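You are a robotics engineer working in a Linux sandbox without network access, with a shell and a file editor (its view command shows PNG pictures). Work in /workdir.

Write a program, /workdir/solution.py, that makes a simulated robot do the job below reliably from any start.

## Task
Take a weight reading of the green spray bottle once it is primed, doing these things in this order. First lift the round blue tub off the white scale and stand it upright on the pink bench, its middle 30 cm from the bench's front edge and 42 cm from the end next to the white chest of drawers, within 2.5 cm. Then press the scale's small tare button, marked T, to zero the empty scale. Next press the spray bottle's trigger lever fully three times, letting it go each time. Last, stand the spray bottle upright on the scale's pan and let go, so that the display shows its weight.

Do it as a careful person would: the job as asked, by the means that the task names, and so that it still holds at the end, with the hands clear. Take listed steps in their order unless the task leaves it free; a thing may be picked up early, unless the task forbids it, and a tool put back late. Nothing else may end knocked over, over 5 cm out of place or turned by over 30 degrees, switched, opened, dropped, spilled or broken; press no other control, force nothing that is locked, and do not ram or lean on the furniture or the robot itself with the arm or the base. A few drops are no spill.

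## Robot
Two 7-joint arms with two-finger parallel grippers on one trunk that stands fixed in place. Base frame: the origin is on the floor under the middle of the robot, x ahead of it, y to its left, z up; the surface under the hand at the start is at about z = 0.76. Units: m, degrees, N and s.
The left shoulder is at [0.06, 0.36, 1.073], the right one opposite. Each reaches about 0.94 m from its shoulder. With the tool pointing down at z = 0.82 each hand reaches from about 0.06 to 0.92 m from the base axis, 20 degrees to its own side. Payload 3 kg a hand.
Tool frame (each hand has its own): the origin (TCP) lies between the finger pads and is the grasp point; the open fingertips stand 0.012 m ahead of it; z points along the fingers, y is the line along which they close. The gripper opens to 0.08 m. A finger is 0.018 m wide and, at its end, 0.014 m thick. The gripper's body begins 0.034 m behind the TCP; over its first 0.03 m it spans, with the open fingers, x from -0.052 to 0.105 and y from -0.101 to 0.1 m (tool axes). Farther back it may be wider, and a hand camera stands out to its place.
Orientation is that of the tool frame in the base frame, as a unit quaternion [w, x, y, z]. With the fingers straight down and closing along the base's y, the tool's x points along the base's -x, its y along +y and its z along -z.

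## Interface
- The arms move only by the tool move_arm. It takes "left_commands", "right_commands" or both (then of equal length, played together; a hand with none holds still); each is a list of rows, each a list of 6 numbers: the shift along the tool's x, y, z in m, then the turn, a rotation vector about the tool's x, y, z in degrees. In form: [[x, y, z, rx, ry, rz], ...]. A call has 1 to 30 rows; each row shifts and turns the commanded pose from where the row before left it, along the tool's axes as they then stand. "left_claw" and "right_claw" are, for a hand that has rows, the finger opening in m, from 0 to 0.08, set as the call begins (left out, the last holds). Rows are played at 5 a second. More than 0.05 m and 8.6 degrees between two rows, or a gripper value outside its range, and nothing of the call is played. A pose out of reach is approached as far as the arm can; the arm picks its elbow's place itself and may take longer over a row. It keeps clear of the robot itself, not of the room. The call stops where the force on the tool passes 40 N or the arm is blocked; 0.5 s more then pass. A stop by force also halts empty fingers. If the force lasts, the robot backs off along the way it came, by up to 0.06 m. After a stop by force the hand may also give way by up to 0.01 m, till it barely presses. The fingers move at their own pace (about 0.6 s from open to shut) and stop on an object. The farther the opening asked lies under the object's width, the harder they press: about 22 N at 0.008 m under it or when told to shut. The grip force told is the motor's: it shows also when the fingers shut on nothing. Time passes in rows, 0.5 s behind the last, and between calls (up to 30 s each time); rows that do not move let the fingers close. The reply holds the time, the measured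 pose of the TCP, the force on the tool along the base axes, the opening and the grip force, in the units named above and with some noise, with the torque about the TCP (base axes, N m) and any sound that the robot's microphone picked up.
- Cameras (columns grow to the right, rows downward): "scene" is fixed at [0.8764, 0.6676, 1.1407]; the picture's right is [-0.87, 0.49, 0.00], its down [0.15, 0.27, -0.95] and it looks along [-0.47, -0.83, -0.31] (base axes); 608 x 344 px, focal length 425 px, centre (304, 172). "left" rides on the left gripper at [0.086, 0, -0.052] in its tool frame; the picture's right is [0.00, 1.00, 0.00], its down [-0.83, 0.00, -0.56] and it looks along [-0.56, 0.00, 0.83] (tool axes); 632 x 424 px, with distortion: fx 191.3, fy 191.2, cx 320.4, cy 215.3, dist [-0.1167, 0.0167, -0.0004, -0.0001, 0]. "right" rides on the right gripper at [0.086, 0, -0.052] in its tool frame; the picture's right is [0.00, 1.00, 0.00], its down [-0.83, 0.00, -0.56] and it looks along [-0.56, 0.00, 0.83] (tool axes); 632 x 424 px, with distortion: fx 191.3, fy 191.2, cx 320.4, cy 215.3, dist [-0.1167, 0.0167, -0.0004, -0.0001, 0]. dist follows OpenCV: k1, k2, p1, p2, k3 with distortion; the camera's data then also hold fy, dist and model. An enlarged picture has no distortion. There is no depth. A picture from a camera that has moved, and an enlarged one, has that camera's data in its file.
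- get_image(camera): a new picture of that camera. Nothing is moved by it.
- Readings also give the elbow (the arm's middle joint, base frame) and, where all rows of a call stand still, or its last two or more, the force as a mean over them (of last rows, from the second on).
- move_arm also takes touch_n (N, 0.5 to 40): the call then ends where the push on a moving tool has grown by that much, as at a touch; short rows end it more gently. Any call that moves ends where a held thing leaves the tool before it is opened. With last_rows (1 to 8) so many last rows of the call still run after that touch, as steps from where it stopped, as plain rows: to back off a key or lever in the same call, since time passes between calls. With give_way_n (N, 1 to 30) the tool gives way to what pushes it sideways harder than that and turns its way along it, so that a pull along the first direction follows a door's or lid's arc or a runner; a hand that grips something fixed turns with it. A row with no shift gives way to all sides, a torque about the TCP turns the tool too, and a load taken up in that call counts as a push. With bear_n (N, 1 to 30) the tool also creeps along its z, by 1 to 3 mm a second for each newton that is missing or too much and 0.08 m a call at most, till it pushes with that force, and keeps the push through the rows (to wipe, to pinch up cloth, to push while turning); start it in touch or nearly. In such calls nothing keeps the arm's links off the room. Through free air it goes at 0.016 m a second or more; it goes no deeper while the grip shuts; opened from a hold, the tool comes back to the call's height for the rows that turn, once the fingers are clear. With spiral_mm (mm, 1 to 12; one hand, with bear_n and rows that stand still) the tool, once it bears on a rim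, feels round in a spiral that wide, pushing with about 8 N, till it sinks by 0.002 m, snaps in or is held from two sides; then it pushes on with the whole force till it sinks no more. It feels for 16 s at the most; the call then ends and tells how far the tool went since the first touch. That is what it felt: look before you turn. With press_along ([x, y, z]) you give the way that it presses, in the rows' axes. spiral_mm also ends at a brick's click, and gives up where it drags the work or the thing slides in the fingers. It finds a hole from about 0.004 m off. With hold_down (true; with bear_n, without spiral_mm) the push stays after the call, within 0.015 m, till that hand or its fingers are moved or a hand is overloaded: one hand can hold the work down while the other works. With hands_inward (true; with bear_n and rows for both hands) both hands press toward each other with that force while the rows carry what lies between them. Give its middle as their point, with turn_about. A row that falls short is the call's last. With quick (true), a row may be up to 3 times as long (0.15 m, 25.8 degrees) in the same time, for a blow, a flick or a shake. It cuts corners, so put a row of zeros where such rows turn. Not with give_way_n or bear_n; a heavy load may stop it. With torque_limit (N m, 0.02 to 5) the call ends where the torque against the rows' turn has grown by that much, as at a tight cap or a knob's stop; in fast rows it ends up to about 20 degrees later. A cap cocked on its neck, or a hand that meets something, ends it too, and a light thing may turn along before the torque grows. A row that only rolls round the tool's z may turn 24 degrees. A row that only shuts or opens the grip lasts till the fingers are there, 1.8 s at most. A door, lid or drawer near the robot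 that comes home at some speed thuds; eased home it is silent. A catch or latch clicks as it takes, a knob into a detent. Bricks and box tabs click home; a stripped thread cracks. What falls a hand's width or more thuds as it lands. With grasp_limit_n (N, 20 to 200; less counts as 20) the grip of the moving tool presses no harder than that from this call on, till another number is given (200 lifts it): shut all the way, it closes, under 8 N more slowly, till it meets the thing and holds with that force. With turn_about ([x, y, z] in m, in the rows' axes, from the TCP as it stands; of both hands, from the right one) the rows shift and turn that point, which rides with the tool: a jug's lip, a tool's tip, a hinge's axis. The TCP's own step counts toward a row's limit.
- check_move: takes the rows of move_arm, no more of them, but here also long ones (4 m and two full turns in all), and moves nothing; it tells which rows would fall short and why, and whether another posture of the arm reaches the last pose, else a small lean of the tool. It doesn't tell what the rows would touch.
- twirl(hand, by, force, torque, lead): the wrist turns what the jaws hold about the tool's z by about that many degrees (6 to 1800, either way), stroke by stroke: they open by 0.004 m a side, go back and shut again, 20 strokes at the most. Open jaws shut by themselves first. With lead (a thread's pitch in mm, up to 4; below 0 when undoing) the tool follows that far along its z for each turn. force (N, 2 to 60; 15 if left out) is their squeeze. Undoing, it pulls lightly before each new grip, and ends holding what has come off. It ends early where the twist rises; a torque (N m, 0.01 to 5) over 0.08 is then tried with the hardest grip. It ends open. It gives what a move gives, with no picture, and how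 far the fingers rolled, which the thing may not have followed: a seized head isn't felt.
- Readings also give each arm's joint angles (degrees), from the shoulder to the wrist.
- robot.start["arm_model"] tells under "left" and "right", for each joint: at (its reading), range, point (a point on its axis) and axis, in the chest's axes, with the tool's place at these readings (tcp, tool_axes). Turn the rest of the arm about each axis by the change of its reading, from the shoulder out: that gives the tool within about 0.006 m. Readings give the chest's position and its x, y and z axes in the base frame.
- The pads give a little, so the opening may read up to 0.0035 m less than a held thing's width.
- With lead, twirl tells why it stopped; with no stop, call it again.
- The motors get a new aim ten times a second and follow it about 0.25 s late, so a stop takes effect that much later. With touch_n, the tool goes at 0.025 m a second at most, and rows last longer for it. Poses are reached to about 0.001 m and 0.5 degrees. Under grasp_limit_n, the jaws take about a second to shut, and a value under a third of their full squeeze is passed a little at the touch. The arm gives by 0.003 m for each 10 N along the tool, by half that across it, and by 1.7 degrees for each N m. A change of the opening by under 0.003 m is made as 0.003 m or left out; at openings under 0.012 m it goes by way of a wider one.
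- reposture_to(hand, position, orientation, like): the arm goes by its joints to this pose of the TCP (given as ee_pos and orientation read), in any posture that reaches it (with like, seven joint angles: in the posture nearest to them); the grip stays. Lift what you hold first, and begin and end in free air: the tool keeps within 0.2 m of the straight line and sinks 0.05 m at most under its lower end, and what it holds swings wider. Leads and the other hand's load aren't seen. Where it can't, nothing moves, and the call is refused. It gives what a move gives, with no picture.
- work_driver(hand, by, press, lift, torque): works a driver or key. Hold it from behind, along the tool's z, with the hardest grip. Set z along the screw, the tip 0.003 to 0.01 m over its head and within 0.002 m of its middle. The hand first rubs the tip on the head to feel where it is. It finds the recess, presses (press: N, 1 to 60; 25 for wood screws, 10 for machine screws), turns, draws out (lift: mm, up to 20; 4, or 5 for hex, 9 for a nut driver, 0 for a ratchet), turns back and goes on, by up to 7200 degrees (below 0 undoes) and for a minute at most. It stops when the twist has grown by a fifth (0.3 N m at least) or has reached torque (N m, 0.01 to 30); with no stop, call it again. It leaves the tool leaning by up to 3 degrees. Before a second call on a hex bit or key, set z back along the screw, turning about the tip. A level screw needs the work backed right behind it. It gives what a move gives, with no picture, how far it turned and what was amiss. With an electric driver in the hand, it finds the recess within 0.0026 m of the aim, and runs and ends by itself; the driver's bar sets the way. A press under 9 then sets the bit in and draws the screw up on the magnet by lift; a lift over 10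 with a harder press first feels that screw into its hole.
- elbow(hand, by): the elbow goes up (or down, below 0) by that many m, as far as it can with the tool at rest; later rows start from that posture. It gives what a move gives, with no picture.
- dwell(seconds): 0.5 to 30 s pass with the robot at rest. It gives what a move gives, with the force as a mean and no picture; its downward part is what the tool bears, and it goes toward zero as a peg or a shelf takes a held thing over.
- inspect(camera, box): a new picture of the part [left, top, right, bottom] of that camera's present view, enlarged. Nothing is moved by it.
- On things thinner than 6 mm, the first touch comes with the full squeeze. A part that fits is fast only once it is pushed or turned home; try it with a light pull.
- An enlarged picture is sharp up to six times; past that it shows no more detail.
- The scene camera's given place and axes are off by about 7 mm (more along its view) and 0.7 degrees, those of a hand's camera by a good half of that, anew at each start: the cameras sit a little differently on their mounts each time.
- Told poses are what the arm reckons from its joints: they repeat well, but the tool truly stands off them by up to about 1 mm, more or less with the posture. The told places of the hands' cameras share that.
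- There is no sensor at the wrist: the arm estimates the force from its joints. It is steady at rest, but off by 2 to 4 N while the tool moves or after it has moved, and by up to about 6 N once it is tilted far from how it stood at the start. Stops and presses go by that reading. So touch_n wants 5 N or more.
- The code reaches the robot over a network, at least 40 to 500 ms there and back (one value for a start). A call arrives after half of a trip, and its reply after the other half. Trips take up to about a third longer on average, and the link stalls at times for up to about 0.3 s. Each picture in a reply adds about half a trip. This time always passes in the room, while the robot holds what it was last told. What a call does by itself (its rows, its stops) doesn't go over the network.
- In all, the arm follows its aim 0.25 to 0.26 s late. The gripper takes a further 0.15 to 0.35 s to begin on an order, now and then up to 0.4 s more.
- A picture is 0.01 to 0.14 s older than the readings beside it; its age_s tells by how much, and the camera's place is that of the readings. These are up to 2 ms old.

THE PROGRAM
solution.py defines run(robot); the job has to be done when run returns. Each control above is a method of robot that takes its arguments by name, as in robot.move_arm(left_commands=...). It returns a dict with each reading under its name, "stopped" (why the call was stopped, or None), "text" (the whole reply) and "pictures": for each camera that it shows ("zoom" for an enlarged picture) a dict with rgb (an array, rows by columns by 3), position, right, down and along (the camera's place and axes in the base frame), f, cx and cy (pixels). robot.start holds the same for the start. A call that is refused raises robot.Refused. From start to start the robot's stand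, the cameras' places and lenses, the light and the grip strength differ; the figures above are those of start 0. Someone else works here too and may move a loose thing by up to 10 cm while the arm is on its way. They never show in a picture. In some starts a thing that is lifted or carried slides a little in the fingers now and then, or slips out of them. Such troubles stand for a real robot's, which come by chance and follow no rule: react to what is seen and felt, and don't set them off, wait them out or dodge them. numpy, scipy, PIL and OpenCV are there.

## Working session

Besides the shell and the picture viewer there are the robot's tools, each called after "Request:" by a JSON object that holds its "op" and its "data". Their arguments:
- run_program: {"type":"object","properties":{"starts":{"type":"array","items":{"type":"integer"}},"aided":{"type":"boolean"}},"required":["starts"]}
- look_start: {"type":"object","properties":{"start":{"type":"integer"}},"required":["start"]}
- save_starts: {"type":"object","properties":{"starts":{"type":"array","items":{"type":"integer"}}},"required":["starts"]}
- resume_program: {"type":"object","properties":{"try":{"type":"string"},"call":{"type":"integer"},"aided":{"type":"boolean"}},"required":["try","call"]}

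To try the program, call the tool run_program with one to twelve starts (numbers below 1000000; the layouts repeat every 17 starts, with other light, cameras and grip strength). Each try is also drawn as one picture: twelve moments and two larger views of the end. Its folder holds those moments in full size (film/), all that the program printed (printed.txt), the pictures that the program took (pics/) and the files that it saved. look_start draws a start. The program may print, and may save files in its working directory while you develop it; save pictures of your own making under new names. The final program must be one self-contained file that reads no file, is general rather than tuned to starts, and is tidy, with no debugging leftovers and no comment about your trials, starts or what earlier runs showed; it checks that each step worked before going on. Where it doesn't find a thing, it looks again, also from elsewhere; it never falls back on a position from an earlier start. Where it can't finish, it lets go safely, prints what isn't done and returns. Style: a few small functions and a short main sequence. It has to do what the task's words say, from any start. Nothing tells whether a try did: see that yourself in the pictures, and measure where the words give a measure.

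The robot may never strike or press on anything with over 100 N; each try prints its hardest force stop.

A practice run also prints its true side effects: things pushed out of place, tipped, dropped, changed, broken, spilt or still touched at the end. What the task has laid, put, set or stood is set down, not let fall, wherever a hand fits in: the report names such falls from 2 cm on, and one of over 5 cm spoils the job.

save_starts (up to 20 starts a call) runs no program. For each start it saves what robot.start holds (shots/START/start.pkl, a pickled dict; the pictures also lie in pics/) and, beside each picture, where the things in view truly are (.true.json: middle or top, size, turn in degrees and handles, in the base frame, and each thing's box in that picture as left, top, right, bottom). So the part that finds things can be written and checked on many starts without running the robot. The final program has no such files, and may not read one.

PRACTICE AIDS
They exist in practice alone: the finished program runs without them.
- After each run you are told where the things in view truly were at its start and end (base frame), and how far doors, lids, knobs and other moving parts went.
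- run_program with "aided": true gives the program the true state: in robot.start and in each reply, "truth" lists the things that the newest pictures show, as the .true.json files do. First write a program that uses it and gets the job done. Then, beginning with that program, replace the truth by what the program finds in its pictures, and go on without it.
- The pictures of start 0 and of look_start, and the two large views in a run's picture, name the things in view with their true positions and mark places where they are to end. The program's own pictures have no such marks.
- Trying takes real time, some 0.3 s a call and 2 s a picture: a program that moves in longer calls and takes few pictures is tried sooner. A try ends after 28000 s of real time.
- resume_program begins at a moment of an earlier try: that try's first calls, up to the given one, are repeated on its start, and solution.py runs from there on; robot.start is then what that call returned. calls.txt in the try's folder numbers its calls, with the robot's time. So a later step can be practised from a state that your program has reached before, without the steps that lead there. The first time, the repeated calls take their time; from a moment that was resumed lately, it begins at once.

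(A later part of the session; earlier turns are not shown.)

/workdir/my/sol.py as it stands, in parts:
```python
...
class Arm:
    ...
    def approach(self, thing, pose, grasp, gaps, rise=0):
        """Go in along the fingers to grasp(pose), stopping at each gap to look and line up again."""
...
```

```bash
cd /workdir && cat my/sol.py
```

```text
"""Clear and tare the scale, prime the spray bottle and weigh it, all with the left hand and its camera.

A pose is (x, y, z of the foot, yaw in degrees) in the base frame. Things are found by fitting the
outlines of coloured shapes to the picture.
"""
import itertools
from collections import namedtuple
from types import SimpleNamespace

import cv2
import numpy as np
from scipy.spatial.transform import Rotation

BENCH_Z = 0.76
PAN_Z = BENCH_Z + 0.018
TRAVEL_Z = BENCH_Z + 0.29
OPEN = 0.08
REACH = 0.85
UP = np.array([0.0, 0.0, 1.0])


class Trouble(Exception):
    """A step did not go as it should."""


def need(condition, complaint):
    if not condition:
        raise Trouble(complaint)


# Geometry

def attitude(yaw, lean, roll=0):
    """Tool axes: fingers down, leaned forward by lean, all turned about the vertical by yaw."""
    return Rotation.from_euler("ZYZ", [yaw, 180 - lean, roll], degrees=True).as_matrix()


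def placed(points, pose):
    c, s = np.cos(np.radians(pose[3])), np.sin(np.radians(pose[3]))
    return np.asarray(points) @ [[c, s, 0], [-s, c, 0], [0, 0, 1]] + pose[:3]


def apart(a, b):
    return np.hypot(a[0] - b[0], a[1] - b[1])


def wrapped(angle, period=360):
    return (angle + period / 2) % period - period / 2


def box(x, y, z):
    return np.array(list(itertools.product(x, y, z)), float)


def rings(*levels):
    """Points of level ellipses, each given as (height, radius along x, radius along y)."""
    turn = np.linspace(0, 2 * np.pi, 24, endpoint=False)
    return np.array([[rx * np.cos(a), ry * np.sin(a), z] for z, rx, ry in levels for a in turn])


# The things. Each has the colour and height of its middle, the yaws to try, the first steps of a fit,
# the points that have to be in sight, and its convex parts in the order in which they are painted.

Thing = namedtuple("Thing", "name colour middle yaws steps marks parts")
COLOURS = ["any", "blue", "green", "orange", "white", "dark", "pink", "not pink"]
AROUND = range(0, 360, 30)
FLAT = (0.008, 0.008, 0, 6)
BUTTON = np.array([-0.104, -0.055, 0.021])
HOUSING = box((-0.128, 0.092), (-0.085, 0.085), (0.004, 0.018))

CORNER = Thing("bench's corner", "pink", 0, [-10, 0, 10], FLAT, box((-0.03, 0.1), (0.03, -0.3), [0]), [
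    ("pink", box((0, 0.12), (0, -0.6), [0])),
    ("pink", box((0.12, 0.3), (0, -0.03), [0])),
    ("not pink", box((-0.03, 0), (0, -0.6), [0])),
    ("not pink", box((0, 0.3), (0, 0.03), [0]))])
SCALE = Thing("scale", "white", 0.018, AROUND, FLAT, box((-0.128, 0.03), (-0.07, 0.07), [0.018]), [
    ("pink", box((-0.148, 0.112), (-0.105, 0.105), [0])),
    ("white", HOUSING),
    ("any", rings((0.018, 0.05, 0.05))),
    ("dark", rings((0, 0.009, 0.009)) + BUTTON)])
KEY = Thing("tare button", "dark", 0, [0], (0.004, 0.004, 0, 0), np.zeros((1, 3)), [
    ("white", rings((0, 0.015, 0.015))),
    ("dark", rings((0, 0.0095, 0.0095)))])
TUB = Thing("tub", "blue", 0.03, [0], (0.008, 0.008, 0, 0), box((-0.025, 0.025), (-0.025, 0.025), [0.03]), [
    ("blue", rings((0.001, 0.035, 0.035), (0.033, 0.036, 0.036), (0.044, 0.0355, 0.0355)))])
BOTTLE = Thing("spray bottle", "green", 0.09, AROUND, FLAT, np.array([[0, 0, 0.08], [0, 0, 0.17], [0.05, 0, 0.215]]), [
    ("green", rings((0.062, 0.041, 0.026), (0.09, 0.038, 0.024), (0.135, 0.0135, 0.0135))),
    ("green", rings((0.135, 0.0135, 0.0135), (0.163, 0.0135, 0.0135))),
    ("orange", rings((0.165, 0.0168, 0.0168), (0.183, 0.0168, 0.0168))),
    ("orange", box((0.038, 0.044), (-0.007, 0.007), (0.16, 0.185))),
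    ("orange", box((0.045, 0.057), (-0.008, 0.008), (0.209, 0.223))),
    ("any", np.vstack([box((-0.022, 0.044), (-0.012, 0.012), (0.2, 0.223)), box([-0.04], (-0.012, 0.012), (0.19, 0.2))]))])

FINGER = np.vstack([box((-0.01, 0.01), (0, 0.016), (-0.012, 0.013)), box((-0.013, 0.013), (0.015, 0.038), [-0.035])])
PALM = box((-0.03, 0.022), (-0.11, 0.11), (-0.06, -0.032))
PADS_SEEN_AT = np.array([0, 0.0416, 0.0931])
PADS_APART = 0.0904


# Seeing

def ramp(value, middle, width):
    return np.clip((value - middle) / width, -1, 1)


def colour_scores(rgb):
    """For each of COLOURS, how well each pixel has it, from -1 to 1."""
    r, g, b = cv2.GaussianBlur(rgb / np.percentile(rgb[..., 1], 90), (0, 0), 0.7).transpose(2, 0, 1) + 0.02
    rosy = ramp((r + b) / g - 2, 0.02, 0.025)
    light = np.minimum(ramp(g, 0.4, 0.1), ramp(-np.maximum(abs(r - g), abs(b - g)) / g, -0.15, 0.04))
    pink = np.minimum(rosy, light)
    return np.array([
        0 * r,
        ramp(1 - r / b, 0.13, 0.08),
        ramp(1 - np.maximum(r, b) / g, 0.14, 0.1),
        ramp(np.minimum(1 - g / r, 1 - b / g), 0.22, 0.1),
        np.minimum(-rosy, light),
        ramp(-g / cv2.dilate(g, np.ones((61, 61))), -0.75, 0.15),
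        pink,
        -pink])


def patches(mask, size):
    """The pixels (column, row) of the largest patches of a mask that are at least size thick."""
    count, labels = cv2.connectedComponents(cv2.morphologyEx(np.uint8(mask), cv2.MORPH_OPEN, np.ones((size, size))))
    largest = 1 + np.argsort(-np.bincount(labels.ravel())[1:])[:8]
    return [np.argwhere(labels == i)[:, ::-1] for i in largest]


class View:
    """A picture from the hand's camera, undistorted, white-balanced on the gripper and with the hand masked."""

    def __init__(self, picture, mount, tcp, axes, opening):
        self.lens = np.array([[picture["f"], 0, picture["cx"] - 0.5], [0, picture["fy"], picture["cy"] - 0.5], [0, 0, 1]])
        camera = np.array([picture["right"], picture["down"], picture["along"]])
        self.place, self.projection = picture["position"] + mount @ camera, self.lens @ camera
        rgb = picture["rgb"].astype(np.float32)
        self.rgb = cv2.undistort(rgb / np.median(rgb[400:, 150:480], axis=(0, 1)), self.lens, np.array(picture["dist"], float))
        hand = np.zeros(rgb.shape[:2], np.uint8)
        finger = FINGER + [0, opening / 2, 0]
        for part in (PALM, finger, finger * [1, -1, 1]):
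            self.paint(hand, tcp + part @ axes.T, 1)
        self.free = hand == 0
        self.scores = colour_scores(self.rgb) * self.free

    def pixels(self, points):
        q = (points - self.place) @ self.projection.T
        return q[:, :2] / np.maximum(q[:, 2:], 0.005)

    def paint(self, image, points, value):
        cv2.fillConvexPoly(image, cv2.convexHull(np.int32(16 * self.pixels(points))), value, shift=4)

    def compare(self, thing, pose):
        """The colour that each visible pixel of the thing should have at this pose, and its score."""
        image = np.zeros(self.free.shape, np.uint8)
        for colour, points in thing.parts:
            self.paint(image, placed(points, pose), COLOURS.index(colour))
        inside = np.flatnonzero((image > 0) & self.free)
        colours = image.ravel()[inside]
        return colours, self.scores.reshape(len(COLOURS), -1)[colours, inside]

    def match(self, thing, pose):
        return self.compare(thing, pose)[1].sum()

    def fit(self, thing, pose, steps):
        """The best matching pose near the given one; a step of zero keeps its coordinate fixed."""
        moves = [np.array(move) for move in itertools.product(*[(0, s, -s) if s else [0] for s in steps])]
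        for size in 0.5 ** np.arange(5):
            for _ in range(15):
                move = max(moves, key=lambda m: self.match(thing, pose + size * m))
                pose = pose + size * move
                if not move.any():
                    break
        return pose

    def shows(self, thing, pose):
        """Whether the thing is in plain sight at this pose, with every one of its colours."""
        marks = np.int32(self.pixels(placed(thing.marks, pose)))[:, ::-1]
        if not ((marks >= 0) & (marks < self.free.shape)).all() or not self.free[tuple(marks.T)].all():
            return False
        colours, scores = self.compare(thing, pose)
        each = [scores[colours == COLOURS.index(colour)] for colour, _ in thing.parts if colour != "any"]
        return all(len(part) > 15 and part.mean() > 0.2 for part in each) and scores.mean() > 0.55

    def guesses(self, thing, pixels):
        """Poses on the bench at which the thing could make this patch of its colour."""
        rays = np.column_stack([pixels, np.ones(len(pixels))]) @ np.linalg.inv(self.projection).T
        spots = self.place + rays * (BENCH_Z + thing.middle - self.place[2]) / np.minimum(rays[:, 2:], -0.01)
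        x, y, _ = spots[np.argmax(spots[:, 1] - spots[:, 0])] if thing is CORNER else np.median(spots, axis=0)
        return [np.array([x, y, BENCH_Z, yaw]) for yaw in thing.yaws if np.hypot(x, y) < REACH]

    def search(self, thing):
        """The thing's pose, or None if this view does not show it."""
        poses = []
        for pixels in patches(self.scores[COLOURS.index(thing.colour)] > 0, 5):
            for guess in sorted(self.guesses(thing, pixels), key=lambda pose: -self.match(thing, pose))[:4]:
                poses.append(self.fit(thing, guess, thing.steps))
        return max((p for p in poses if self.shows(thing, p)), key=lambda p: self.match(thing, p), default=None)

    def track(self, thing, expected, steps):
        """The thing's pose if it is close to the expected one, or else None."""
        pose = self.fit(thing, expected, steps)
        scores = self.compare(thing, pose)[1]
        close = apart(pose, expected) < 0.03 and abs(pose[3] - expected[3]) < 15
        return pose if close and len(scores) > 100 and scores.mean() > 0.25 else None


def mount_error(views):
    """How far the camera sits from its told place, from where the open black pads show; None if unclear."""
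    dark = np.max([view.rgb.mean(axis=2) for view in views], axis=0) < 0.5
    near_hand = cv2.dilate(np.uint8(~views[0].free), np.ones((41, 41))) > 0
    pads = sorted((p for p in patches(dark & near_hand, 5)[:2] if 800 < len(p) < 2400), key=lambda p: p[:, 0].mean())
    if len(pads) != 2 or abs(np.log(len(pads[0]) / len(pads[1]))) > 0.2:
        return None
    a, b = (np.linalg.solve(views[0].lens, [*p.mean(axis=0), 1]) for p in pads)
    error = PADS_SEEN_AT - (a + b) / 2 * PADS_APART / (b[0] - a[0])
    return error if np.linalg.norm(error) < 0.025 else None


# Moving

LOOKOUTS = [((0.45, 0.12, BENCH_Z + 0.36), attitude(0, -20)), ((0.44, 0.10, BENCH_Z + 0.41), attitude(-75, 0)),
            ((0.47, 0.15, BENCH_Z + 0.34), attitude(0, 10)), ((0.45, -0.12, BENCH_Z + 0.36), attitude(0, 0))]
TURNING_PLACE = (0.44, 0.05, BENCH_Z + 0.42)
FINGERS_DOWN = (attitude(-75, 0), [35, -10, 0, 125, 0, 65, -40])
FINGERS_AHEAD = (attitude(0, 85, 180), [45, 10, 3, 135, -120, 65, -25])


class Arm:
    """The left arm with its camera. seen holds the pose at which each thing was last seen."""

    def __init__(self, robot):
        self.robot, self.reading = robot, robot.start
        self.mount, self.claw, self.seen = np.zeros(3), OPEN, {}

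    def pose(self, hand="left"):
        w, x, y, z = self.reading[hand + "_orientation"]
        return np.array(self.reading[hand + "_ee_pos"]), Rotation.from_quat([x, y, z, w]).as_matrix()

    def width(self):
        return self.reading["left_grip_width"]

    def clicked(self):
        return "heard: click" in self.reading["text"]

    def move(self, place, axes=None, step=0.04, hand="left", **options):
        """Move in a straight line, by at most step a row. Returns why the move was stopped, or None."""
        start, start_axes = self.pose(hand)
        turn = np.zeros(3) if axes is None else Rotation.from_matrix(start_axes.T @ axes).as_rotvec(degrees=True)
        count = int(max(np.linalg.norm(place - start) / step, np.linalg.norm(turn) / 8)) + 1
        shifts = Rotation.from_rotvec(np.outer(-np.arange(count), turn / count), degrees=True).apply((place - start) @ start_axes)
        rows = (np.column_stack([shifts, np.tile(turn, (count, 1))]) / count).tolist()
        self.claw = options.get("left_claw", self.claw)
        for first in range(0, count, 30):
            self.reading = self.robot.move_arm(**{hand + "_commands": rows[first:first + 30]}, **options)
            if self.reading["stopped"]:
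                break
        return self.reading["stopped"]

    def go(self, place, axes=None, **options):
        stopped = self.move(place, axes, **options)
        need(not stopped, stopped)
        need(np.linalg.norm(self.pose()[0] - place) < 0.006, "the hand fell short")

    def fingers(self, opening):
        self.claw = opening
        self.reading = self.robot.move_arm(left_commands=[[0] * 6], left_claw=opening)

    def grip(self, width):
        self.fingers(0.0)
        need(abs(self.width() - width) < 0.005, "the grip missed")

    def reposture(self, axes, joints):
        self.go(TURNING_PLACE)
        x, y, z, w = Rotation.from_matrix(axes).as_quat().tolist()
        self.reading = self.robot.reposture_to(hand="left", position=list(TURNING_PLACE), orientation=[w, x, y, z], like=joints)
        need(np.abs(self.pose()[1] - axes).max() < 0.1, "the arm did not turn")

    def set_down(self):
        """Lower what is held until it bears on something, and let go."""
        need(self.move(self.pose()[0] - 0.06 * UP, step=0.002, touch_n=7), "there is nothing to set it on")
        self.fingers(OPEN)

    def withdraw(self):
        """Set down what is held, back out along the fingers and end open, with the fingers down, above everything."""
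        if self.claw == 0 and self.width() > 0.012:
            self.set_down()
        place, axes = self.pose()
        ahead = axes[:, 2]
        if ahead[2] < -0.5:
            self.move(place - ahead * max(0, (TRAVEL_Z - place[2]) / -ahead[2]), step=0.02)
            self.fingers(OPEN)
            return
        self.fingers(OPEN)
        if place[2] < TRAVEL_Z:
            bottle_ahead = (self.seen[BOTTLE.name][:2] - place[:2]) @ ahead[:2]
            self.move(place - ahead * max(0, 0.11 - bottle_ahead), step=0.01)
            self.move(np.array([*self.pose()[0][:2], TURNING_PLACE[2]]))
        self.reposture(*FINGERS_DOWN)

    def look(self):
        return View(self.robot.get_image(camera="left")["pictures"]["left"], self.mount, *self.pose(), self.width())

    def views(self):
        """The view from here, and then from each lookout in turn."""
        yield self.look()
        for place, axes in LOOKOUTS:
            if np.linalg.norm(self.pose()[0] - place) > 0.01:
                self.go(place, axes)
                yield self.look()

    def find(self, thing):
        for view in self.views():
            pose = view.search(thing)
            if pose is not None:
                if thing.name in (TUB.name, BOTTLE.name) and on_scale(pose, self.seen[SCALE.name]):
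                    pose = view.fit(thing, np.array([*pose[:2], PAN_Z, pose[3]]), thing.steps)
                self.seen[thing.name] = pose
                return pose
        raise Trouble(f"the {thing.name} is nowhere to be seen")

    def track(self, thing, expected, rise=0):
        """Look for the thing close to where it is expected; with a rise, its height may differ too."""
        pose = self.look().track(thing, expected, np.add(thing.steps, (0, 0, rise, 0)))
        need(pose is not None, f"the {thing.name} is not where it was")
        self.seen[thing.name] = pose
        return pose

    def approach(self, thing, pose, grasp, gaps, rise=0):
        """Go in along the fingers to grasp(pose), stopping at each gap to look and line up again."""
        gaps = list(gaps)
        for _ in range(len(gaps) + 8):
            place, axes = grasp(pose)
            careful = {"step": 0.005, "touch_n": 8} if gaps[0] < 0.05 else {"step": 0.03}
            self.go(place - gaps[0] * axes[:, 2], axes, **careful)
            pose = self.track(thing, pose, rise)
            if np.linalg.norm(grasp(pose)[0] - place) < 0.002 + 0.03 * gaps[0]:
                gaps.pop(0)
            if not gaps:
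                return pose
        raise Trouble(f"the {thing.name} does not keep still")


# The job

def on_scale(pose, scale):
    outline = cv2.convexHull(np.float32(placed(HOUSING, scale)[:, :2]))
    return cv2.pointPolygonTest(outline, (pose[0], pose[1]), False) > 0


def tub_grasp(tub):
    return np.array([tub[0], tub[1], max(tub[2], BENCH_Z) + 0.023]), attitude(0, 15)


def head_grasp(bottle):
    return bottle[:3] + 0.202 * UP, attitude(wrapped(bottle[3] + 45, 180) - 45, 0)


def trigger_grasp(bottle, pressed=0):
    """From the side, one pad behind the collar and one on the lever, which is pressed from 0 to 1."""
    yaw = wrapped(bottle[3] + 90, 180)
    nozzle_side = np.sign(wrapped(yaw - bottle[3]))
    return placed([0.0146 - 0.0065 * pressed, 0, 0.164], bottle), attitude(yaw, 85, 180 + 2 * nozzle_side * pressed)


def survey(arm, job):
    """Park the right hand, calibrate the camera, and find the scale, the bottle and the tub's place."""
    need(not arm.move((0.42, -0.52, BENCH_Z + 0.36), hand="right"), "the right hand is blocked")
    arm.mount, views, error = np.zeros(3), [], None
    for view in arm.views():
        views.append(view)
        error = mount_error(views) if len(views) > 1 else None
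        if error is not None:
            break
    need(error is not None, "the finger pads do not show clearly")
    arm.mount = error
    job.goal = placed([0.30, -0.42, 0], arm.find(CORNER))
    arm.find(SCALE)
    arm.find(BOTTLE)


def tub_route(arm, tub, goal):
    """Low stops for the tub's foot: out in front of the scale and the bottle, along the bench and in to the goal."""
    low = BENCH_Z + 0.014
    if apart(tub, goal) < 0.05:
        return [(*tub[:2], low), (*goal[:2], low)]
    high = max(tub[2], BENCH_Z) + 0.014
    front = min(placed(HOUSING, arm.seen[SCALE.name])[:, 0].min(), arm.seen[BOTTLE.name][0] - 0.04)
    lane = min(front - 0.075, tub[0])
    return [(*tub[:2], high), (lane, tub[1], high), (lane, tub[1], low), (lane, goal[1], low),
            (goal[0] - 0.03, goal[1], low), (*goal[:2], low)]


def move_tub(arm, job):
    tub = arm.approach(TUB, arm.find(TUB), tub_grasp, (0.27, 0.06), rise=0.008)
    if apart(tub, job.goal) > 0.012:
        tub = arm.approach(TUB, tub, tub_grasp, [0], rise=0.008)
        arm.grip(0.072)
        for stop in tub_route(arm, tub, job.goal):
            arm.go(arm.pose()[0] + stop - tub[:3], step=0.015)
            tub = arm.track(TUB, np.array([*stop, 0]), rise=0.008)
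        arm.set_down()
        tub = arm.approach(TUB, np.array([*tub[:2], BENCH_Z, 0]), tub_grasp, [0.06])
    need(apart(tub, job.goal) < 0.012, "the tub stands off its place")


def tare(arm, job):
    """Press the button with shut fingers, the hand's narrow side toward the bottle."""
    scale, bottle = arm.find(SCALE), arm.find(BOTTLE)
    button = placed(BUTTON, scale)
    axes = attitude(np.clip(np.degrees(np.arctan2(bottle[1] - button[1], bottle[0] - button[0])), -100, 45), 12)
    fingertip = axes @ [0.004, 0, 0.011]
    arm.fingers(0.0)
    button = arm.approach(KEY, np.array([*button, 0]), lambda key: (key[:3] - fingertip, axes), (0.27, 0.06))[:3]
    arm.go(button - fingertip + 0.01 * UP, step=0.02)
    arm.move(button - fingertip - 0.006 * UP, step=0.001, touch_n=8)
    need(arm.clicked(), "the tare button did not click")


def press_trigger(arm, bottle):
    """Squeeze the lever to its stop and let it spring back. Returns whether it went all the way."""
    clicked = False
    for pressed, opening in ((0, 0.064), (0.1, 0.0605), (1, 0.046)):
        arm.move(*trigger_grasp(bottle, pressed), left_claw=opening)
        clicked |= arm.clicked()
    if arm.reading["left_grasp_force"] < 15:
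        arm.fingers(0.042)
        clicked |= arm.clicked()
    at_stop = 0.044 < arm.width() < 0.055
    arm.fingers(OPEN)
    return clicked and at_stop


def prime(arm, job):
    """Press the trigger three times. The bottle creeps a little at each press, and the hand follows it."""
    bottle = arm.find(BOTTLE)
    arm.go(TURNING_PLACE, FINGERS_DOWN[0])
    arm.reposture(*FINGERS_AHEAD)
    bottle = arm.approach(BOTTLE, arm.track(BOTTLE, bottle), trigger_grasp, (0.11, 0.05, 0))
    while job.presses < 3:
        pressed = press_trigger(arm, bottle)
        job.presses += pressed
        bottle = arm.approach(BOTTLE, arm.track(BOTTLE, bottle), trigger_grasp, [0])
        need(pressed, "the trigger did not go to its stop")


def weigh(arm, job):
    scale, bottle = arm.find(SCALE), arm.find(BOTTLE)
    if apart(bottle, scale) > 0.025:
        bottle = arm.approach(BOTTLE, bottle, head_grasp, (0.1, 0.04, 0))
        arm.grip(0.024)
        height = arm.pose()[0][2] + PAN_Z + 0.016 - bottle[2]
        arm.go(np.array([*bottle[:2], height]), step=0.008)
        arm.go(np.array([*scale[:2], height]), step=0.015)
        arm.set_down()
        arm.withdraw()
        arm.go(*LOOKOUTS[1])
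        scale, bottle = arm.find(SCALE), arm.find(BOTTLE)
    need(apart(bottle, scale) < 0.025, "the bottle does not stand on the pan")


def attempt(arm, job, step, tries=4):
    """Do a step, beginning anew after any trouble. The hand is withdrawn either way."""
    for _ in range(tries):
        try:
            try:
                step(arm, job)
            finally:
                arm.withdraw()
            return True
        except (Trouble, arm.robot.Refused) as trouble:
            print(f"{step.__name__}: {trouble}")
    return False


def run(robot):
    arm, job = Arm(robot), SimpleNamespace(goal=None, presses=0)
    steps = [survey, move_tub, tare, prime, weigh]
    while steps and attempt(arm, job, steps[0]):
        steps.pop(0)
    print("Not done: " + ", ".join(step.__name__ for step in steps) if steps else "Done.")
```

```bash
cd /workdir && cat my/dev.py && head -c 9000 runs/017_start5/log.txt
```

```text
# ---- development logging ----
import json as _json, builtins as _b
_log = open("log.txt", "w")
def _say(*a): _b.print(*a, file=_log, flush=True)
def print(*a): _say("PRINT", *a); _b.print(*a)
np.set_printoptions(precision=4, suppress=True, linewidth=200)
_T = {}; _state = {"n": 0}
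class _Robot:
    def __init__(s, r): s.r = r; s.start = r.start; s.Refused = r.Refused; s.t = 0; s.note(r.start)
    def note(s, out):
        for t in out.get("truth") or []:
            n = t["name"]
            if n not in ("hair mask tub", "water spray bottle", "kitchen scale", "olive handbag"): continue
            if n in _T and (np.linalg.norm(np.subtract(t["centre"], _T[n]["centre"])) > 0.003 or t["tilt"] != _T[n]["tilt"]):
                _say("    TRUE", n, _T[n]["centre"], "->", t["centre"], "yaw", t["yaw"], "tilt", t["tilt"])
            _T[n] = t
    def get_image(s, **k):
        out = s.r.get_image(**k); s.note(out); _state["n"] += 1; return out
    def __getattr__(s, name):
        def call(**k):
            out = getattr(s.r, name)(**k); _state["n"] += 1; s.t = out["t"]
            _say(_state["n"], name[:4], "t", out["t"], out["left_ee_pos"], "claw", k.get("left_claw"), "w", out["left_grip_width"], out["left_grasp_force"], "F", out["left_contact_force"], "q", [round(q) for q in out["left_joint angles"]], out["stopped"] or "", *[l for l in out["text"].splitlines() if l.startswith("heard")])
            return out
        return call
def _true(thing):
    try:
        if thing is BOTTLE:
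            b = _T["water spray bottle"]; a = np.radians(b["yaw"]); c = np.array(b["centre"]) + 0.0083 * np.array([np.cos(a), np.sin(a), 0])
            return np.array([c[0], c[1], b["foot_top_z"][0], b["yaw"] - 180])
        if thing is TUB: b = _T["hair mask tub"]; return np.array([*b["centre"][:2], b["foot_top_z"][0], 0])
        b = _T["kitchen scale"]; p = np.array([*b["centre"][:2], 0.76, b["yaw"] + 90]); p[:3] = placed([0.018, 0, 0], p)
        if thing is KEY: return np.array([*placed(BUTTON, p), 0])
        return p if thing is SCALE else p + [-0.398, 0.11, 0, 0]
    except KeyError: return np.full(4, np.nan)
def _wrap(name):
    f = getattr(View, name)
    def g(self, thing, *a):
        p = f(self, thing, *a); T = _true(thing)
        if p is None: _say("  ", _state["n"], name, thing.name, "NONE", "true", T)
        else:
            e = (p - T) * [1000, 1000, 1000, 1]; e[3] = wrapped(e[3])
            _say("  ", _state["n"], name, thing.name, p, "err", e.round(1), "q %.2f" % self.compare(thing, p)[1].mean())
        return p
    setattr(View, name, g)
_wrap("search"); _wrap("track")
_init = View.__init__
def _vinit(self, picture, mount, tcp, axes, opening):
    _init(self, picture, mount, tcp, axes, opening)
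    _views.write(_json.dumps({"n": _state["n"], "position": picture["position"].tolist(), "mount": mount.tolist(), "tcp": tcp.tolist(), "axes": axes.tolist(), "opening": opening, "things": _T}) + "\n"); _views.flush()
_views = open("views.txt", "w"); View.__init__ = _vinit
_attempt = attempt
def attempt(arm, job, step, **k):
    _say("STEP", step.__name__); return _attempt(arm, job, step, **k)
_run = run
def run(robot): _run(_Robot(robot))
STEP survey
1 move t 3.6 [0.5712, 0.3635, 1.0925] claw None w 0.08 0.1 F [0.8, 1.1, 0.2] q [0, -7, 0, 124, 0, 63, 0] 
3 move t 6.1 [0.4497, 0.1201, 1.12] claw None w 0.08 0.0 F [-0.9, -0.2, -0.4] q [12, -6, 15, 116, 10, 88, 25] 
   5 search bench's corner [0.1784 0.2684 0.76   0.25  ] err [-1.6 -1.6  0.   0.2] q 0.90
   6 search scale [ 0.58    0.1591  0.76   -0.375 ] err [ 2.  -0.9  0.  -0.4] q 0.89
   7 search spray bottle [  0.5227  -0.0016   0.76   269.25  ] err [ 2.7 -1.9  0.  -0.8] q 0.81
8 move t 11.8 [0.4502, 0.12, 1.1203] claw None w 0.08 0.0 F [-0.5, -0.1, 0.1] q [12, -6, 15, 116, 10, 88, 24] 
9 move t 12.7 [0.4502, 0.12, 1.1203] claw 0.08 w 0.08 0.1 F [-0.4, 0.0, 0.1] q [12, -6, 15, 116, 10, 88, 24] 
STEP move_tub
   10 search tub [0.589  0.1615 0.76   0.    ] err [ 11.    1.5 -18.    0. ] q 0.94
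11 move t 14.8 [0.511, 0.1587, 1.0616] claw None w 0.08 0.0 F [-0.1, -0.5, 2.2] q [9, -15, 16, 140, -3, 40, 28] 
   12 track tub [0.5815 0.159  0.777  0.    ] err [ 3.5 -1.  -1.   0. ] q 0.96
13 move t 17.5 [0.5655, 0.1598, 0.8576] claw None w 0.08 0.0 F [0.8, 0.1, 0.7] q [10, 18, 10, 136, -32, 14, 48] 
   14 track tub [0.579  0.16   0.7795 0.    ] err [1.  0.  1.5 0. ] q 0.95
15 move t 20.9 [0.5793, 0.1605, 0.8028] claw None w 0.08 0.1 F [1.1, 0.1, 2.8] q [15, 27, 2, 131, -38, 9, 54] 
   16 track tub [0.583  0.16   0.7765 0.    ] err [ 5.   0.  -1.5  0. ] q 0.96
17 move t 22.3 [0.5831, 0.1597, 0.7997] claw None w 0.08 0.1 F [0.0, -0.6, 3.0] q [14, 28, 3, 130, -38, 9, 54] 
   18 track tub [0.577  0.16   0.7815 0.    ] err [-1.   0.   3.5  0. ] q 0.98
19 move t 23.8 [0.5772, 0.1595, 0.8042] claw None w 0.08 0.0 F [2.0, 0.7, -0.5] q [16, 27, 2, 132, -38, 9, 54] 
   20 track tub [0.5825 0.1595 0.776  0.    ] err [ 4.5 -0.5 -2.   0. ] q 0.93
21 move t 25.4 [0.582, 0.1602, 0.7994] claw None w 0.08 0.1 F [-0.4, -0.9, 1.5] q [14, 28, 3, 131, -38, 9, 53] 
   22 track tub [0.578 0.16  0.781 0.   ] err [-0.  0.  3.  0.] q 0.99
23 move t 26.9 [0.5782, 0.1595, 0.8028] claw None w 0.08 0.1 F [1.3, 0.9, -0.2] q [15, 27, 3, 132, -38, 9, 53] 
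   24 track tub [0.583 0.16  0.776 0.   ] err [ 5.  0. -2.  0.] q 0.95
25 move t 28.4 [0.5824, 0.1605, 0.8] claw None w 0.08 0.0 F [-0.1, 0.6, 0.2] q [15, 28, 2, 131, -38, 9, 54] 
   26 track tub [0.5775 0.1605 0.7815 0.    ] err [-0.5  0.5  3.5  0. ] q 0.99
27 move t 29.9 [0.5783, 0.1603, 0.805] claw None w 0.08 0.0 F [0.3, 1.1, 0.9] q [15, 27, 2, 132, -38, 8, 54] 
   28 track tub [0.583  0.1605 0.7755 0.    ] err [ 5.   0.5 -2.5  0. ] q 0.93
29 move t 31.4 [0.5825, 0.1604, 0.7982] claw None w 0.08 0.1 F [-0.3, 0.7, 1.5] q [15, 28, 2, 130, -38, 9, 54] 
   30 track tub [0.577  0.16   0.7815 0.    ] err [-1.   0.   3.5  0. ] q 0.98
31 move t 32.9 [0.577, 0.1608, 0.8039] claw None w 0.08 0.1 F [1.2, 1.3, -0.4] q [15, 27, 2, 132, -38, 8, 53] 
   32 track tub [0.583  0.1605 0.776  0.    ] err [ 5.   0.5 -2.   0. ] q 0.93
33 move t 36.6 [0.5099, 0.1614, 1.0503] claw None w 0.08 0.0 F [-0.4, 1.3, -0.8] q [9, -15, 16, 142, -3, 38, 27] 
34 move t 37.5 [0.5102, 0.1614, 1.0503] claw 0.08 w 0.08 0.0 F [-0.6, 1.3, -0.6] q [9, -15, 16, 142, -3, 38, 27] 
PRINT move_tub: the tub does not keep still
   35 search tub [0.5895 0.1581 0.76   0.    ] err [ 11.5  -1.9 -18.    0. ] q 0.99
36 move t 38.8 [0.5107, 0.1585, 1.0621] claw None w 0.08 0.0 F [1.1, 1.7, 1.3] q [9, -15, 16, 140, -4, 41, 28] 
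   37 track tub [0.5805 0.1586 0.778  0.    ] err [ 2.5 -1.4  0.   0. ] q 0.95
38 move t 41.4 [0.5659, 0.1581, 0.859] claw None w 0.08 0.1 F [-1.1, 0.7, 1.1] q [9, 18, 10, 136, -32, 14, 49] 
   39 track tub [0.579  0.1601 0.7795 0.    ] err [1.  0.1 1.5 0. ] q 0.95
40 move t 44.9 [0.5782, 0.1604, 0.8019] claw None w 0.08 0.0 F [-1.2, 0.6, 0.2] q [13, 27, 4, 131, -41, 9, 56] 
   41 track tub [0.582  0.1601 0.777  0.    ] err [ 4.   0.1 -1.   0. ] q 0.95
42 move t 46.1 [0.5826, 0.1608, 0.8003] claw None w 0.08 0.0 F [-1.0, -0.1, 1.8] q [12, 28, 4, 130, -41, 9, 55] 
   43 track tub [0.577  0.1601 0.7815 0.    ] err [-1.   0.1  3.5  0. ] q 0.97
44 move t 47.6 [0.5771, 0.1599, 0.8049] claw None w 0.08 0.0 F [0.2, 0.3, -0.3] q [13, 27, 4, 132, -41, 10, 56] 
   45 track tub [0.5835 0.1601 0.7755 0.    ] err [ 5.5  0.1 -2.5  0. ] q 0.93
46 move t 49.1 [0.5828, 0.1602, 0.7985] claw None w 0.08 0.0 F [-0.8, 0.0, 2.0] q [13, 28, 4, 130, -41, 9, 56] 
   47 track tub [0.577  0.1601 0.7815 0.    ] err [-1.   0.1  3.5  0. ] q 0.98
48 move t 50.6 [0.5771, 0.1601, 0.8045] claw None w 0.08 0.1 F [0.8, 0.4, -0.5] q [13, 27, 4, 132, -41, 9, 56] 
   49 track tub [0.583  0.1601 0.7755 0.    ] err [ 5.   0.1 -2.5  0. ] q 0.92
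50 move t 52.1 [0.5833, 0.1592, 0.7982] claw None w 0.08 0.2 F [-0.3, 0.8, 2.1] q [13, 28, 4, 130, -41, 9, 56] 
   51 track tub [0.5775 0.1606 0.7815 0.    ] err [-0.5  0.6  3.5  0. ] q 0.99
52 move t 53.6 [0.5769, 0.161, 0.8046] claw None w 0.08 0.1 F [0.8, 0.2, -0.7] q [13, 27, 4, 132, -41, 9, 55] 
   53 track tub [0.5825 0.1606 0.776  0.    ] err [ 4.5  0.6 -2.   0. ] q 0.92
54 move t 55.1 [0.5825, 0.1609, 0.7992] claw None w 0.08 0.1 F [-0.5, -1.4, 1.5] q [13, 28, 4, 130, -40, 9, 56] 
   55 track tub [0.5775 0.1601 0.7815 0.    ] err [-0.5  0.1  3.5  0. ] q 0.99
56 move t 56.6 [0.5778, 0.1604, 0.8042] claw None w 0.08 0.0 F [-0.3, 0.8, 0.4] q [13, 27, 4, 132, -40, 9, 56] 
   57 track tub [0.583  0.1601 0.7755 0.    ] err [ 5.   0.1 -2.5  0. ] q 0.93
58 move t 60.3 [0.5122, 0.1597, 1.0504] claw None w 0.08 0.1 F [-0.2, 1.6, -0.5] q [7, -14, 18, 141, -3, 39, 27] 
59 move t 61.2 [0.5121, 0.1597, 1.0505] claw 0.08 w 0.08 0.1 F [-0.4, 1.6, -0.5] q [7, -14, 18, 141, -3, 39, 27] 
PRINT move_tub: the tub does not keep still
   60 search tub [0.5897 0.1597 0.76   0.    ] err [ 11.7  -0.3 -18.    0. ] q 0.99
61 move t 62.4 [0.5096, 0.1587, 1.0622] claw None w 0.08 0.1 F [1.2, 1.5, 0.8] q [8, -16, 18, 141, -2, 41, 27] 
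   62 track tub [0.5817 0.1587 0.7765 0.    ] err [ 3.7 -1.3 -1.5  0. ] q 0.95
63 move t 65.0 [0.5656, 0.1587, 0.8567] claw None w 0.08 0.1 F [-0.3, 0.4, 1.8] q [8, 18, 11, 136, -34, 14, 50] 
   64 track tub [0.5792 0.1602 0.7795 0.    ] err [1.2 0.2 1.5 0. ] q 0.94
65 move t 66.3 [0.5646, 0.1615, 0.8602] claw None w 0.08 0.1 F [0.6, 0.4, -0.5] q [8, 17, 11, 136, -33, 14, 49] 
   66 track tub [0.5792 0.1602 0.7795 0.    ] err [1.2 0.2 1.5 0. ] q 0.95
67 move t 69.8 [0.5777, 0.1594, 0.8018] claw None w 0.08 0.0 F [1.4, -0.3, 2.1] q [12, 27, 5, 131, -40, 10, 55] 
   68 track tub [0.5822 0.1597 0.7765 0.    ] err [ 4.2 -0.3 -1.5  0. ] q 0.95
69 move t 71.3 [0.5831, 0.1601, 0.7995] claw None w 0.08 0.1 F [0.5, 1.5, 1.0] q [14, 28, 4, 130, -40, 10, 56] 
   70 track tub [0.5772 0.1602 0.7815 0.    ] err [-0.8  0.2  3.5  0. ] q 0.98
71 move t 72.8 [0.5765, 0.1606, 0.8044] claw None w 0.08 0.1 F [1.6, -0.8, 1.8] q [13, 27, 4, 132, -40, 10, 55] 
   72 track tub [0.5837 0.1602 0.775  0.    ] err [ 5.7  0.2 -3.   0. ] q 0.93
73 move t 74.3 [0.5849, 0.1597, 0.7982] claw None w 0.08 0.0 F [0.1, 0.8, 2.2] q [13, 28, 4, 130, -40, 10, 54] 
   74 track tub [0.5772 0.1602 0.7815 0.    ] err [-0.8  0.2  3.5  0. ] q 0.99
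75 move t 75.8 [0.5769, 0.1606, 0.805] claw None w 0.08 0.2 F [2.4, 0.6, 0.6] q [13, 27, 4, 132, -40, 9, 56] 
   76 track tub [0.5827 0.1602 0.7755 0.    ] err [ 4.7  0.2 -2.5  0. ] q 0.93
77 move t 77.3 [0.5828, 0.1599, 0.7983] claw None w 0.08 0.1 F [-1.0, 0.0, 1.6] q [14, 28, 3, 130, -40, 9, 55] 
   78 track tub [0.5782 0.1607 0.781  0.    ] err [0.2 0.7 3.  0. ] q 0.99
79 move t 78.8 [0.5778, 0.1608, 0.8035] claw None w 0.08 0.0 F [0.6, -0.1, -0.7] q [14, 27, 3, 131, -40, 9, 56] 
   80 track tub [0.5817 0.1602 0.7765 0.    ] err [ 3.7  0.2 -1.5  0. ] q 0.92
81 move t 80.3 [0.5817, 0.1598, 0.7999] claw None w 0.08 0.1 F [0.2, 0.3, 2.0] q [12, 28, 5, 130, -43, 10, 57] 
   82 track tub [0.5772 0.1602 0.7815 0.    ] err [-0.8  0.2  3.5  0. ] q 0.98
83 move t 81.8 [0.5778, 0.1607, 0.8045] claw None w 0.08 0.0 F [1.4, -0.3, 1.5] q [10, 27, 6, 131, -42, 10, 56] 
   84 track tub [0.5832 0.1607 0.7755 0.    ] err [ 5.2  0.7 -2.5  0. ] q 0.93
85 move t 85.4 [0.512, 0.1624, 1.049] claw None w 0.08 0.0 F [0.4, 0.8, -0.3] q [3, -15, 21, 142, -1, 38, 25] 
86 move t 86.3 [0.5121, 0.1622, 1.0491] claw 0.08 w 0.08 0.0 F [0.2, 0.5, 0.1] q [3, -15, 21, 142, -1, 38, 25] 
PRINT move_tub: the tub does not keep still
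   87 search tub [0.5902 0.1597 0.76   0.    ] err [ 12.2  -0.3 -18.    0. ] q 0.99
88 move t 87.7 [0.5105, 0.1585, 1.0623] claw None w 0.08 0.1 F [0.6, 0.6, 0.0] q [3, -16, 22, 140, -1, 41, 26] 
   89 track tub [0.5807 0.1587 0.7775 0.    ] err [ 2.7 -1.3 -0.5  0. ] q 0.95
90 move t 90.3 [0.5654, 0.1583, 0.8579] claw None w 0.08 0.1 F [0.2, 0.8, 2.7] q [4, 18, 14, 136, -36, 16, 52] 
   91 track tub [0.5792 0.1602 0.7795 0.    ] err [1.2 0.2 1.5 0. ] q 0.95
92 move t 93.8 [0.579, 0.1607, 0.802] claw None w 0.08 0.0 F [-0.2, 2.0, 1.4] q [10, 28, 6, 131, -44, 10, 58] 
   93 track tub [0.5822 0.1602 0.777  0.    ] err [ 4.2  0.2 -1.   0. ] q 0.95
94 move t 95.2 [0.5822, 0.1594, 0.8] claw None w 0.08 0.1 F [-0.4, 1.3, 1.5] q [10, 28, 7, 
```

```bash
cd /workdir && python3 - <<'E'
s=open('my/sol.py').read()
s=s.replace('def approach(self, thing, pose, grasp, gaps, rise=0):','def approach(self, thing, pose, grasp, gaps, rise=0, slack=0.002):')
s=s.replace('< 0.002 + 0.03 * gaps[0]:','< slack + 0.03 * gaps[0]:')
s=s.replace('tub_grasp, [0], rise=0.008)','tub_grasp, [0], rise=0.008, slack=0.01)')
open('my/sol.py','w').write(s)
E
cat my/sol.py my/dev.py > solution.py
```

```text
(no output)
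```

Request:
{"op": "run_program", "data": {"starts": [5], "aided": true}}

```text
start 5: the program ran to its end; ended at 166 s after 113 calls; force stops 0; side effects: none; picture: runs/018_start5/film.png
truly, at the start (base frame, m): hair mask tub middle [0.578, 0.16, 0.799], turned 90.0 degrees; packing bench top [0.7, -0.48, 0.76], turned 90.0 degrees; kitchen scale tare button middle [0.474, 0.105, 0.779], slid to -0.0 (shut 0.0, open 0.002); water spray bottle trigger middle [0.52, -0.039, 0.941], turned to -0.0 degrees (shut 0.0, open 20.0); water spray bottle middle [0.52, -0.008, 0.873], turned 90.0 degrees; kitchen scale pan top [0.578, 0.16, 0.778], turned -90.0 degrees; olive handbag flap middle [0.568, -0.22, 0.888], turned to -0.0 degrees (shut 0.0, open 150.0); olive handbag middle [0.59, -0.22, 0.83], turned -90.0 degrees; hair mask tub lid middle [0.578, 0.16, 0.817], turned 90.0 degrees; desk fan vanes middle [0.829, 0.13, 1.025], turned to -0.0 degrees (shut 0.0, open 180.0); ink pad middle [0.755, -0.14, 0.768], turned -90.0 degrees; hand cream pot lid middle [0.695, -0.35, 0.796], turned -90.0 degrees; index card middle [0.65, -0.01, 0.76], turned -180.0 degrees; rubber stamp middle [0.75, -0.005, 0.799], turned -90.0 degrees; kitchen scale middle [0.56, 0.16, 0.769], turned -90.0 degrees; hand cream pot middle [0.695, -0.35, 0.779], turned -90.0 degrees
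truly, at the end (base frame, m): hair mask tub middle [0.473, -0.15, 0.781], turned 89.0 degrees; packing bench top [0.7, -0.48, 0.76], turned 90.0 degrees; kitchen scale tare button middle [0.474, 0.105, 0.779], slid to -0.0 (shut 0.0, open 0.002); water spray bottle trigger middle [0.576, 0.12, 0.958], turned to -0.0 degrees (shut 0.0, open 20.0); water spray bottle middle [0.579, 0.151, 0.89], turned 85.0 degrees; kitchen scale pan top [0.578, 0.16, 0.778], turned -90.0 degrees; kitchen scale middle [0.56, 0.16, 0.769], turned -90.0 degrees; nude eyeshadow palette lid middle [0.56, -0.54, 0.771], turned to -0.0 degrees (shut 0.0, open 120.0); nude eyeshadow palette middle [0.56, -0.54, 0.764], turned -98.0 degrees; highlighter box middle [0.54, -0.43, 0.764], turned -48.0 degrees; index card middle [0.515, -0.01, 0.76], turned 180.0 degrees; desk fan vanes middle [0.829, 0.13, 1.025], turned to -0.0 degrees (shut 0.0, open 180.0); olive handbag flap middle [0.568, -0.22, 0.888], turned to -0.0 degrees (shut 0.0, open 150.0); binder clip lever middle [0.624, -0.431, 0.768], turned to -0.0 degrees (shut 0.0, open 41.0); thin bangle middle [0.595, -0.645, 0.762], turned 120.0 degrees; hair mask tub lid middle [0.473, -0.15, 0.799], turned 89.0 degrees
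truly, parts that move: kitchen scale tare button slides from 0 (shut) to 2 (open) mm: -0 at the start, -0 to 1.6 on the way, -0 at the end; water spray bottle trigger turns from 0 (shut) to 20 (open) degrees: -0 at the start, -0 to 20 on the way, -0 at the end; olive handbag flap turns from 0 (shut) to 150 (open) degrees: -0 at the start, -0 to -0 on the way, -0 at the end; desk fan vanes turns from 0 (shut) to 180 (open) degrees: -0 at the start, -0 to -0 on the way, -0 at the end; nude eyeshadow palette lid turns from 0 (shut) to 120 (open) degrees: -0 at the start, -0 to -0 on the way, -0 at the end; binder clip lever turns from 0 (shut) to 41 (open) degrees: -0 at the start, -0 to -0 on the way, -0 at the end; desk fan speed dial turns from 0 (shut) to 120 (open) degrees: 0 at the start, 0 to 0 on the way, 0 at the end
Done.
```

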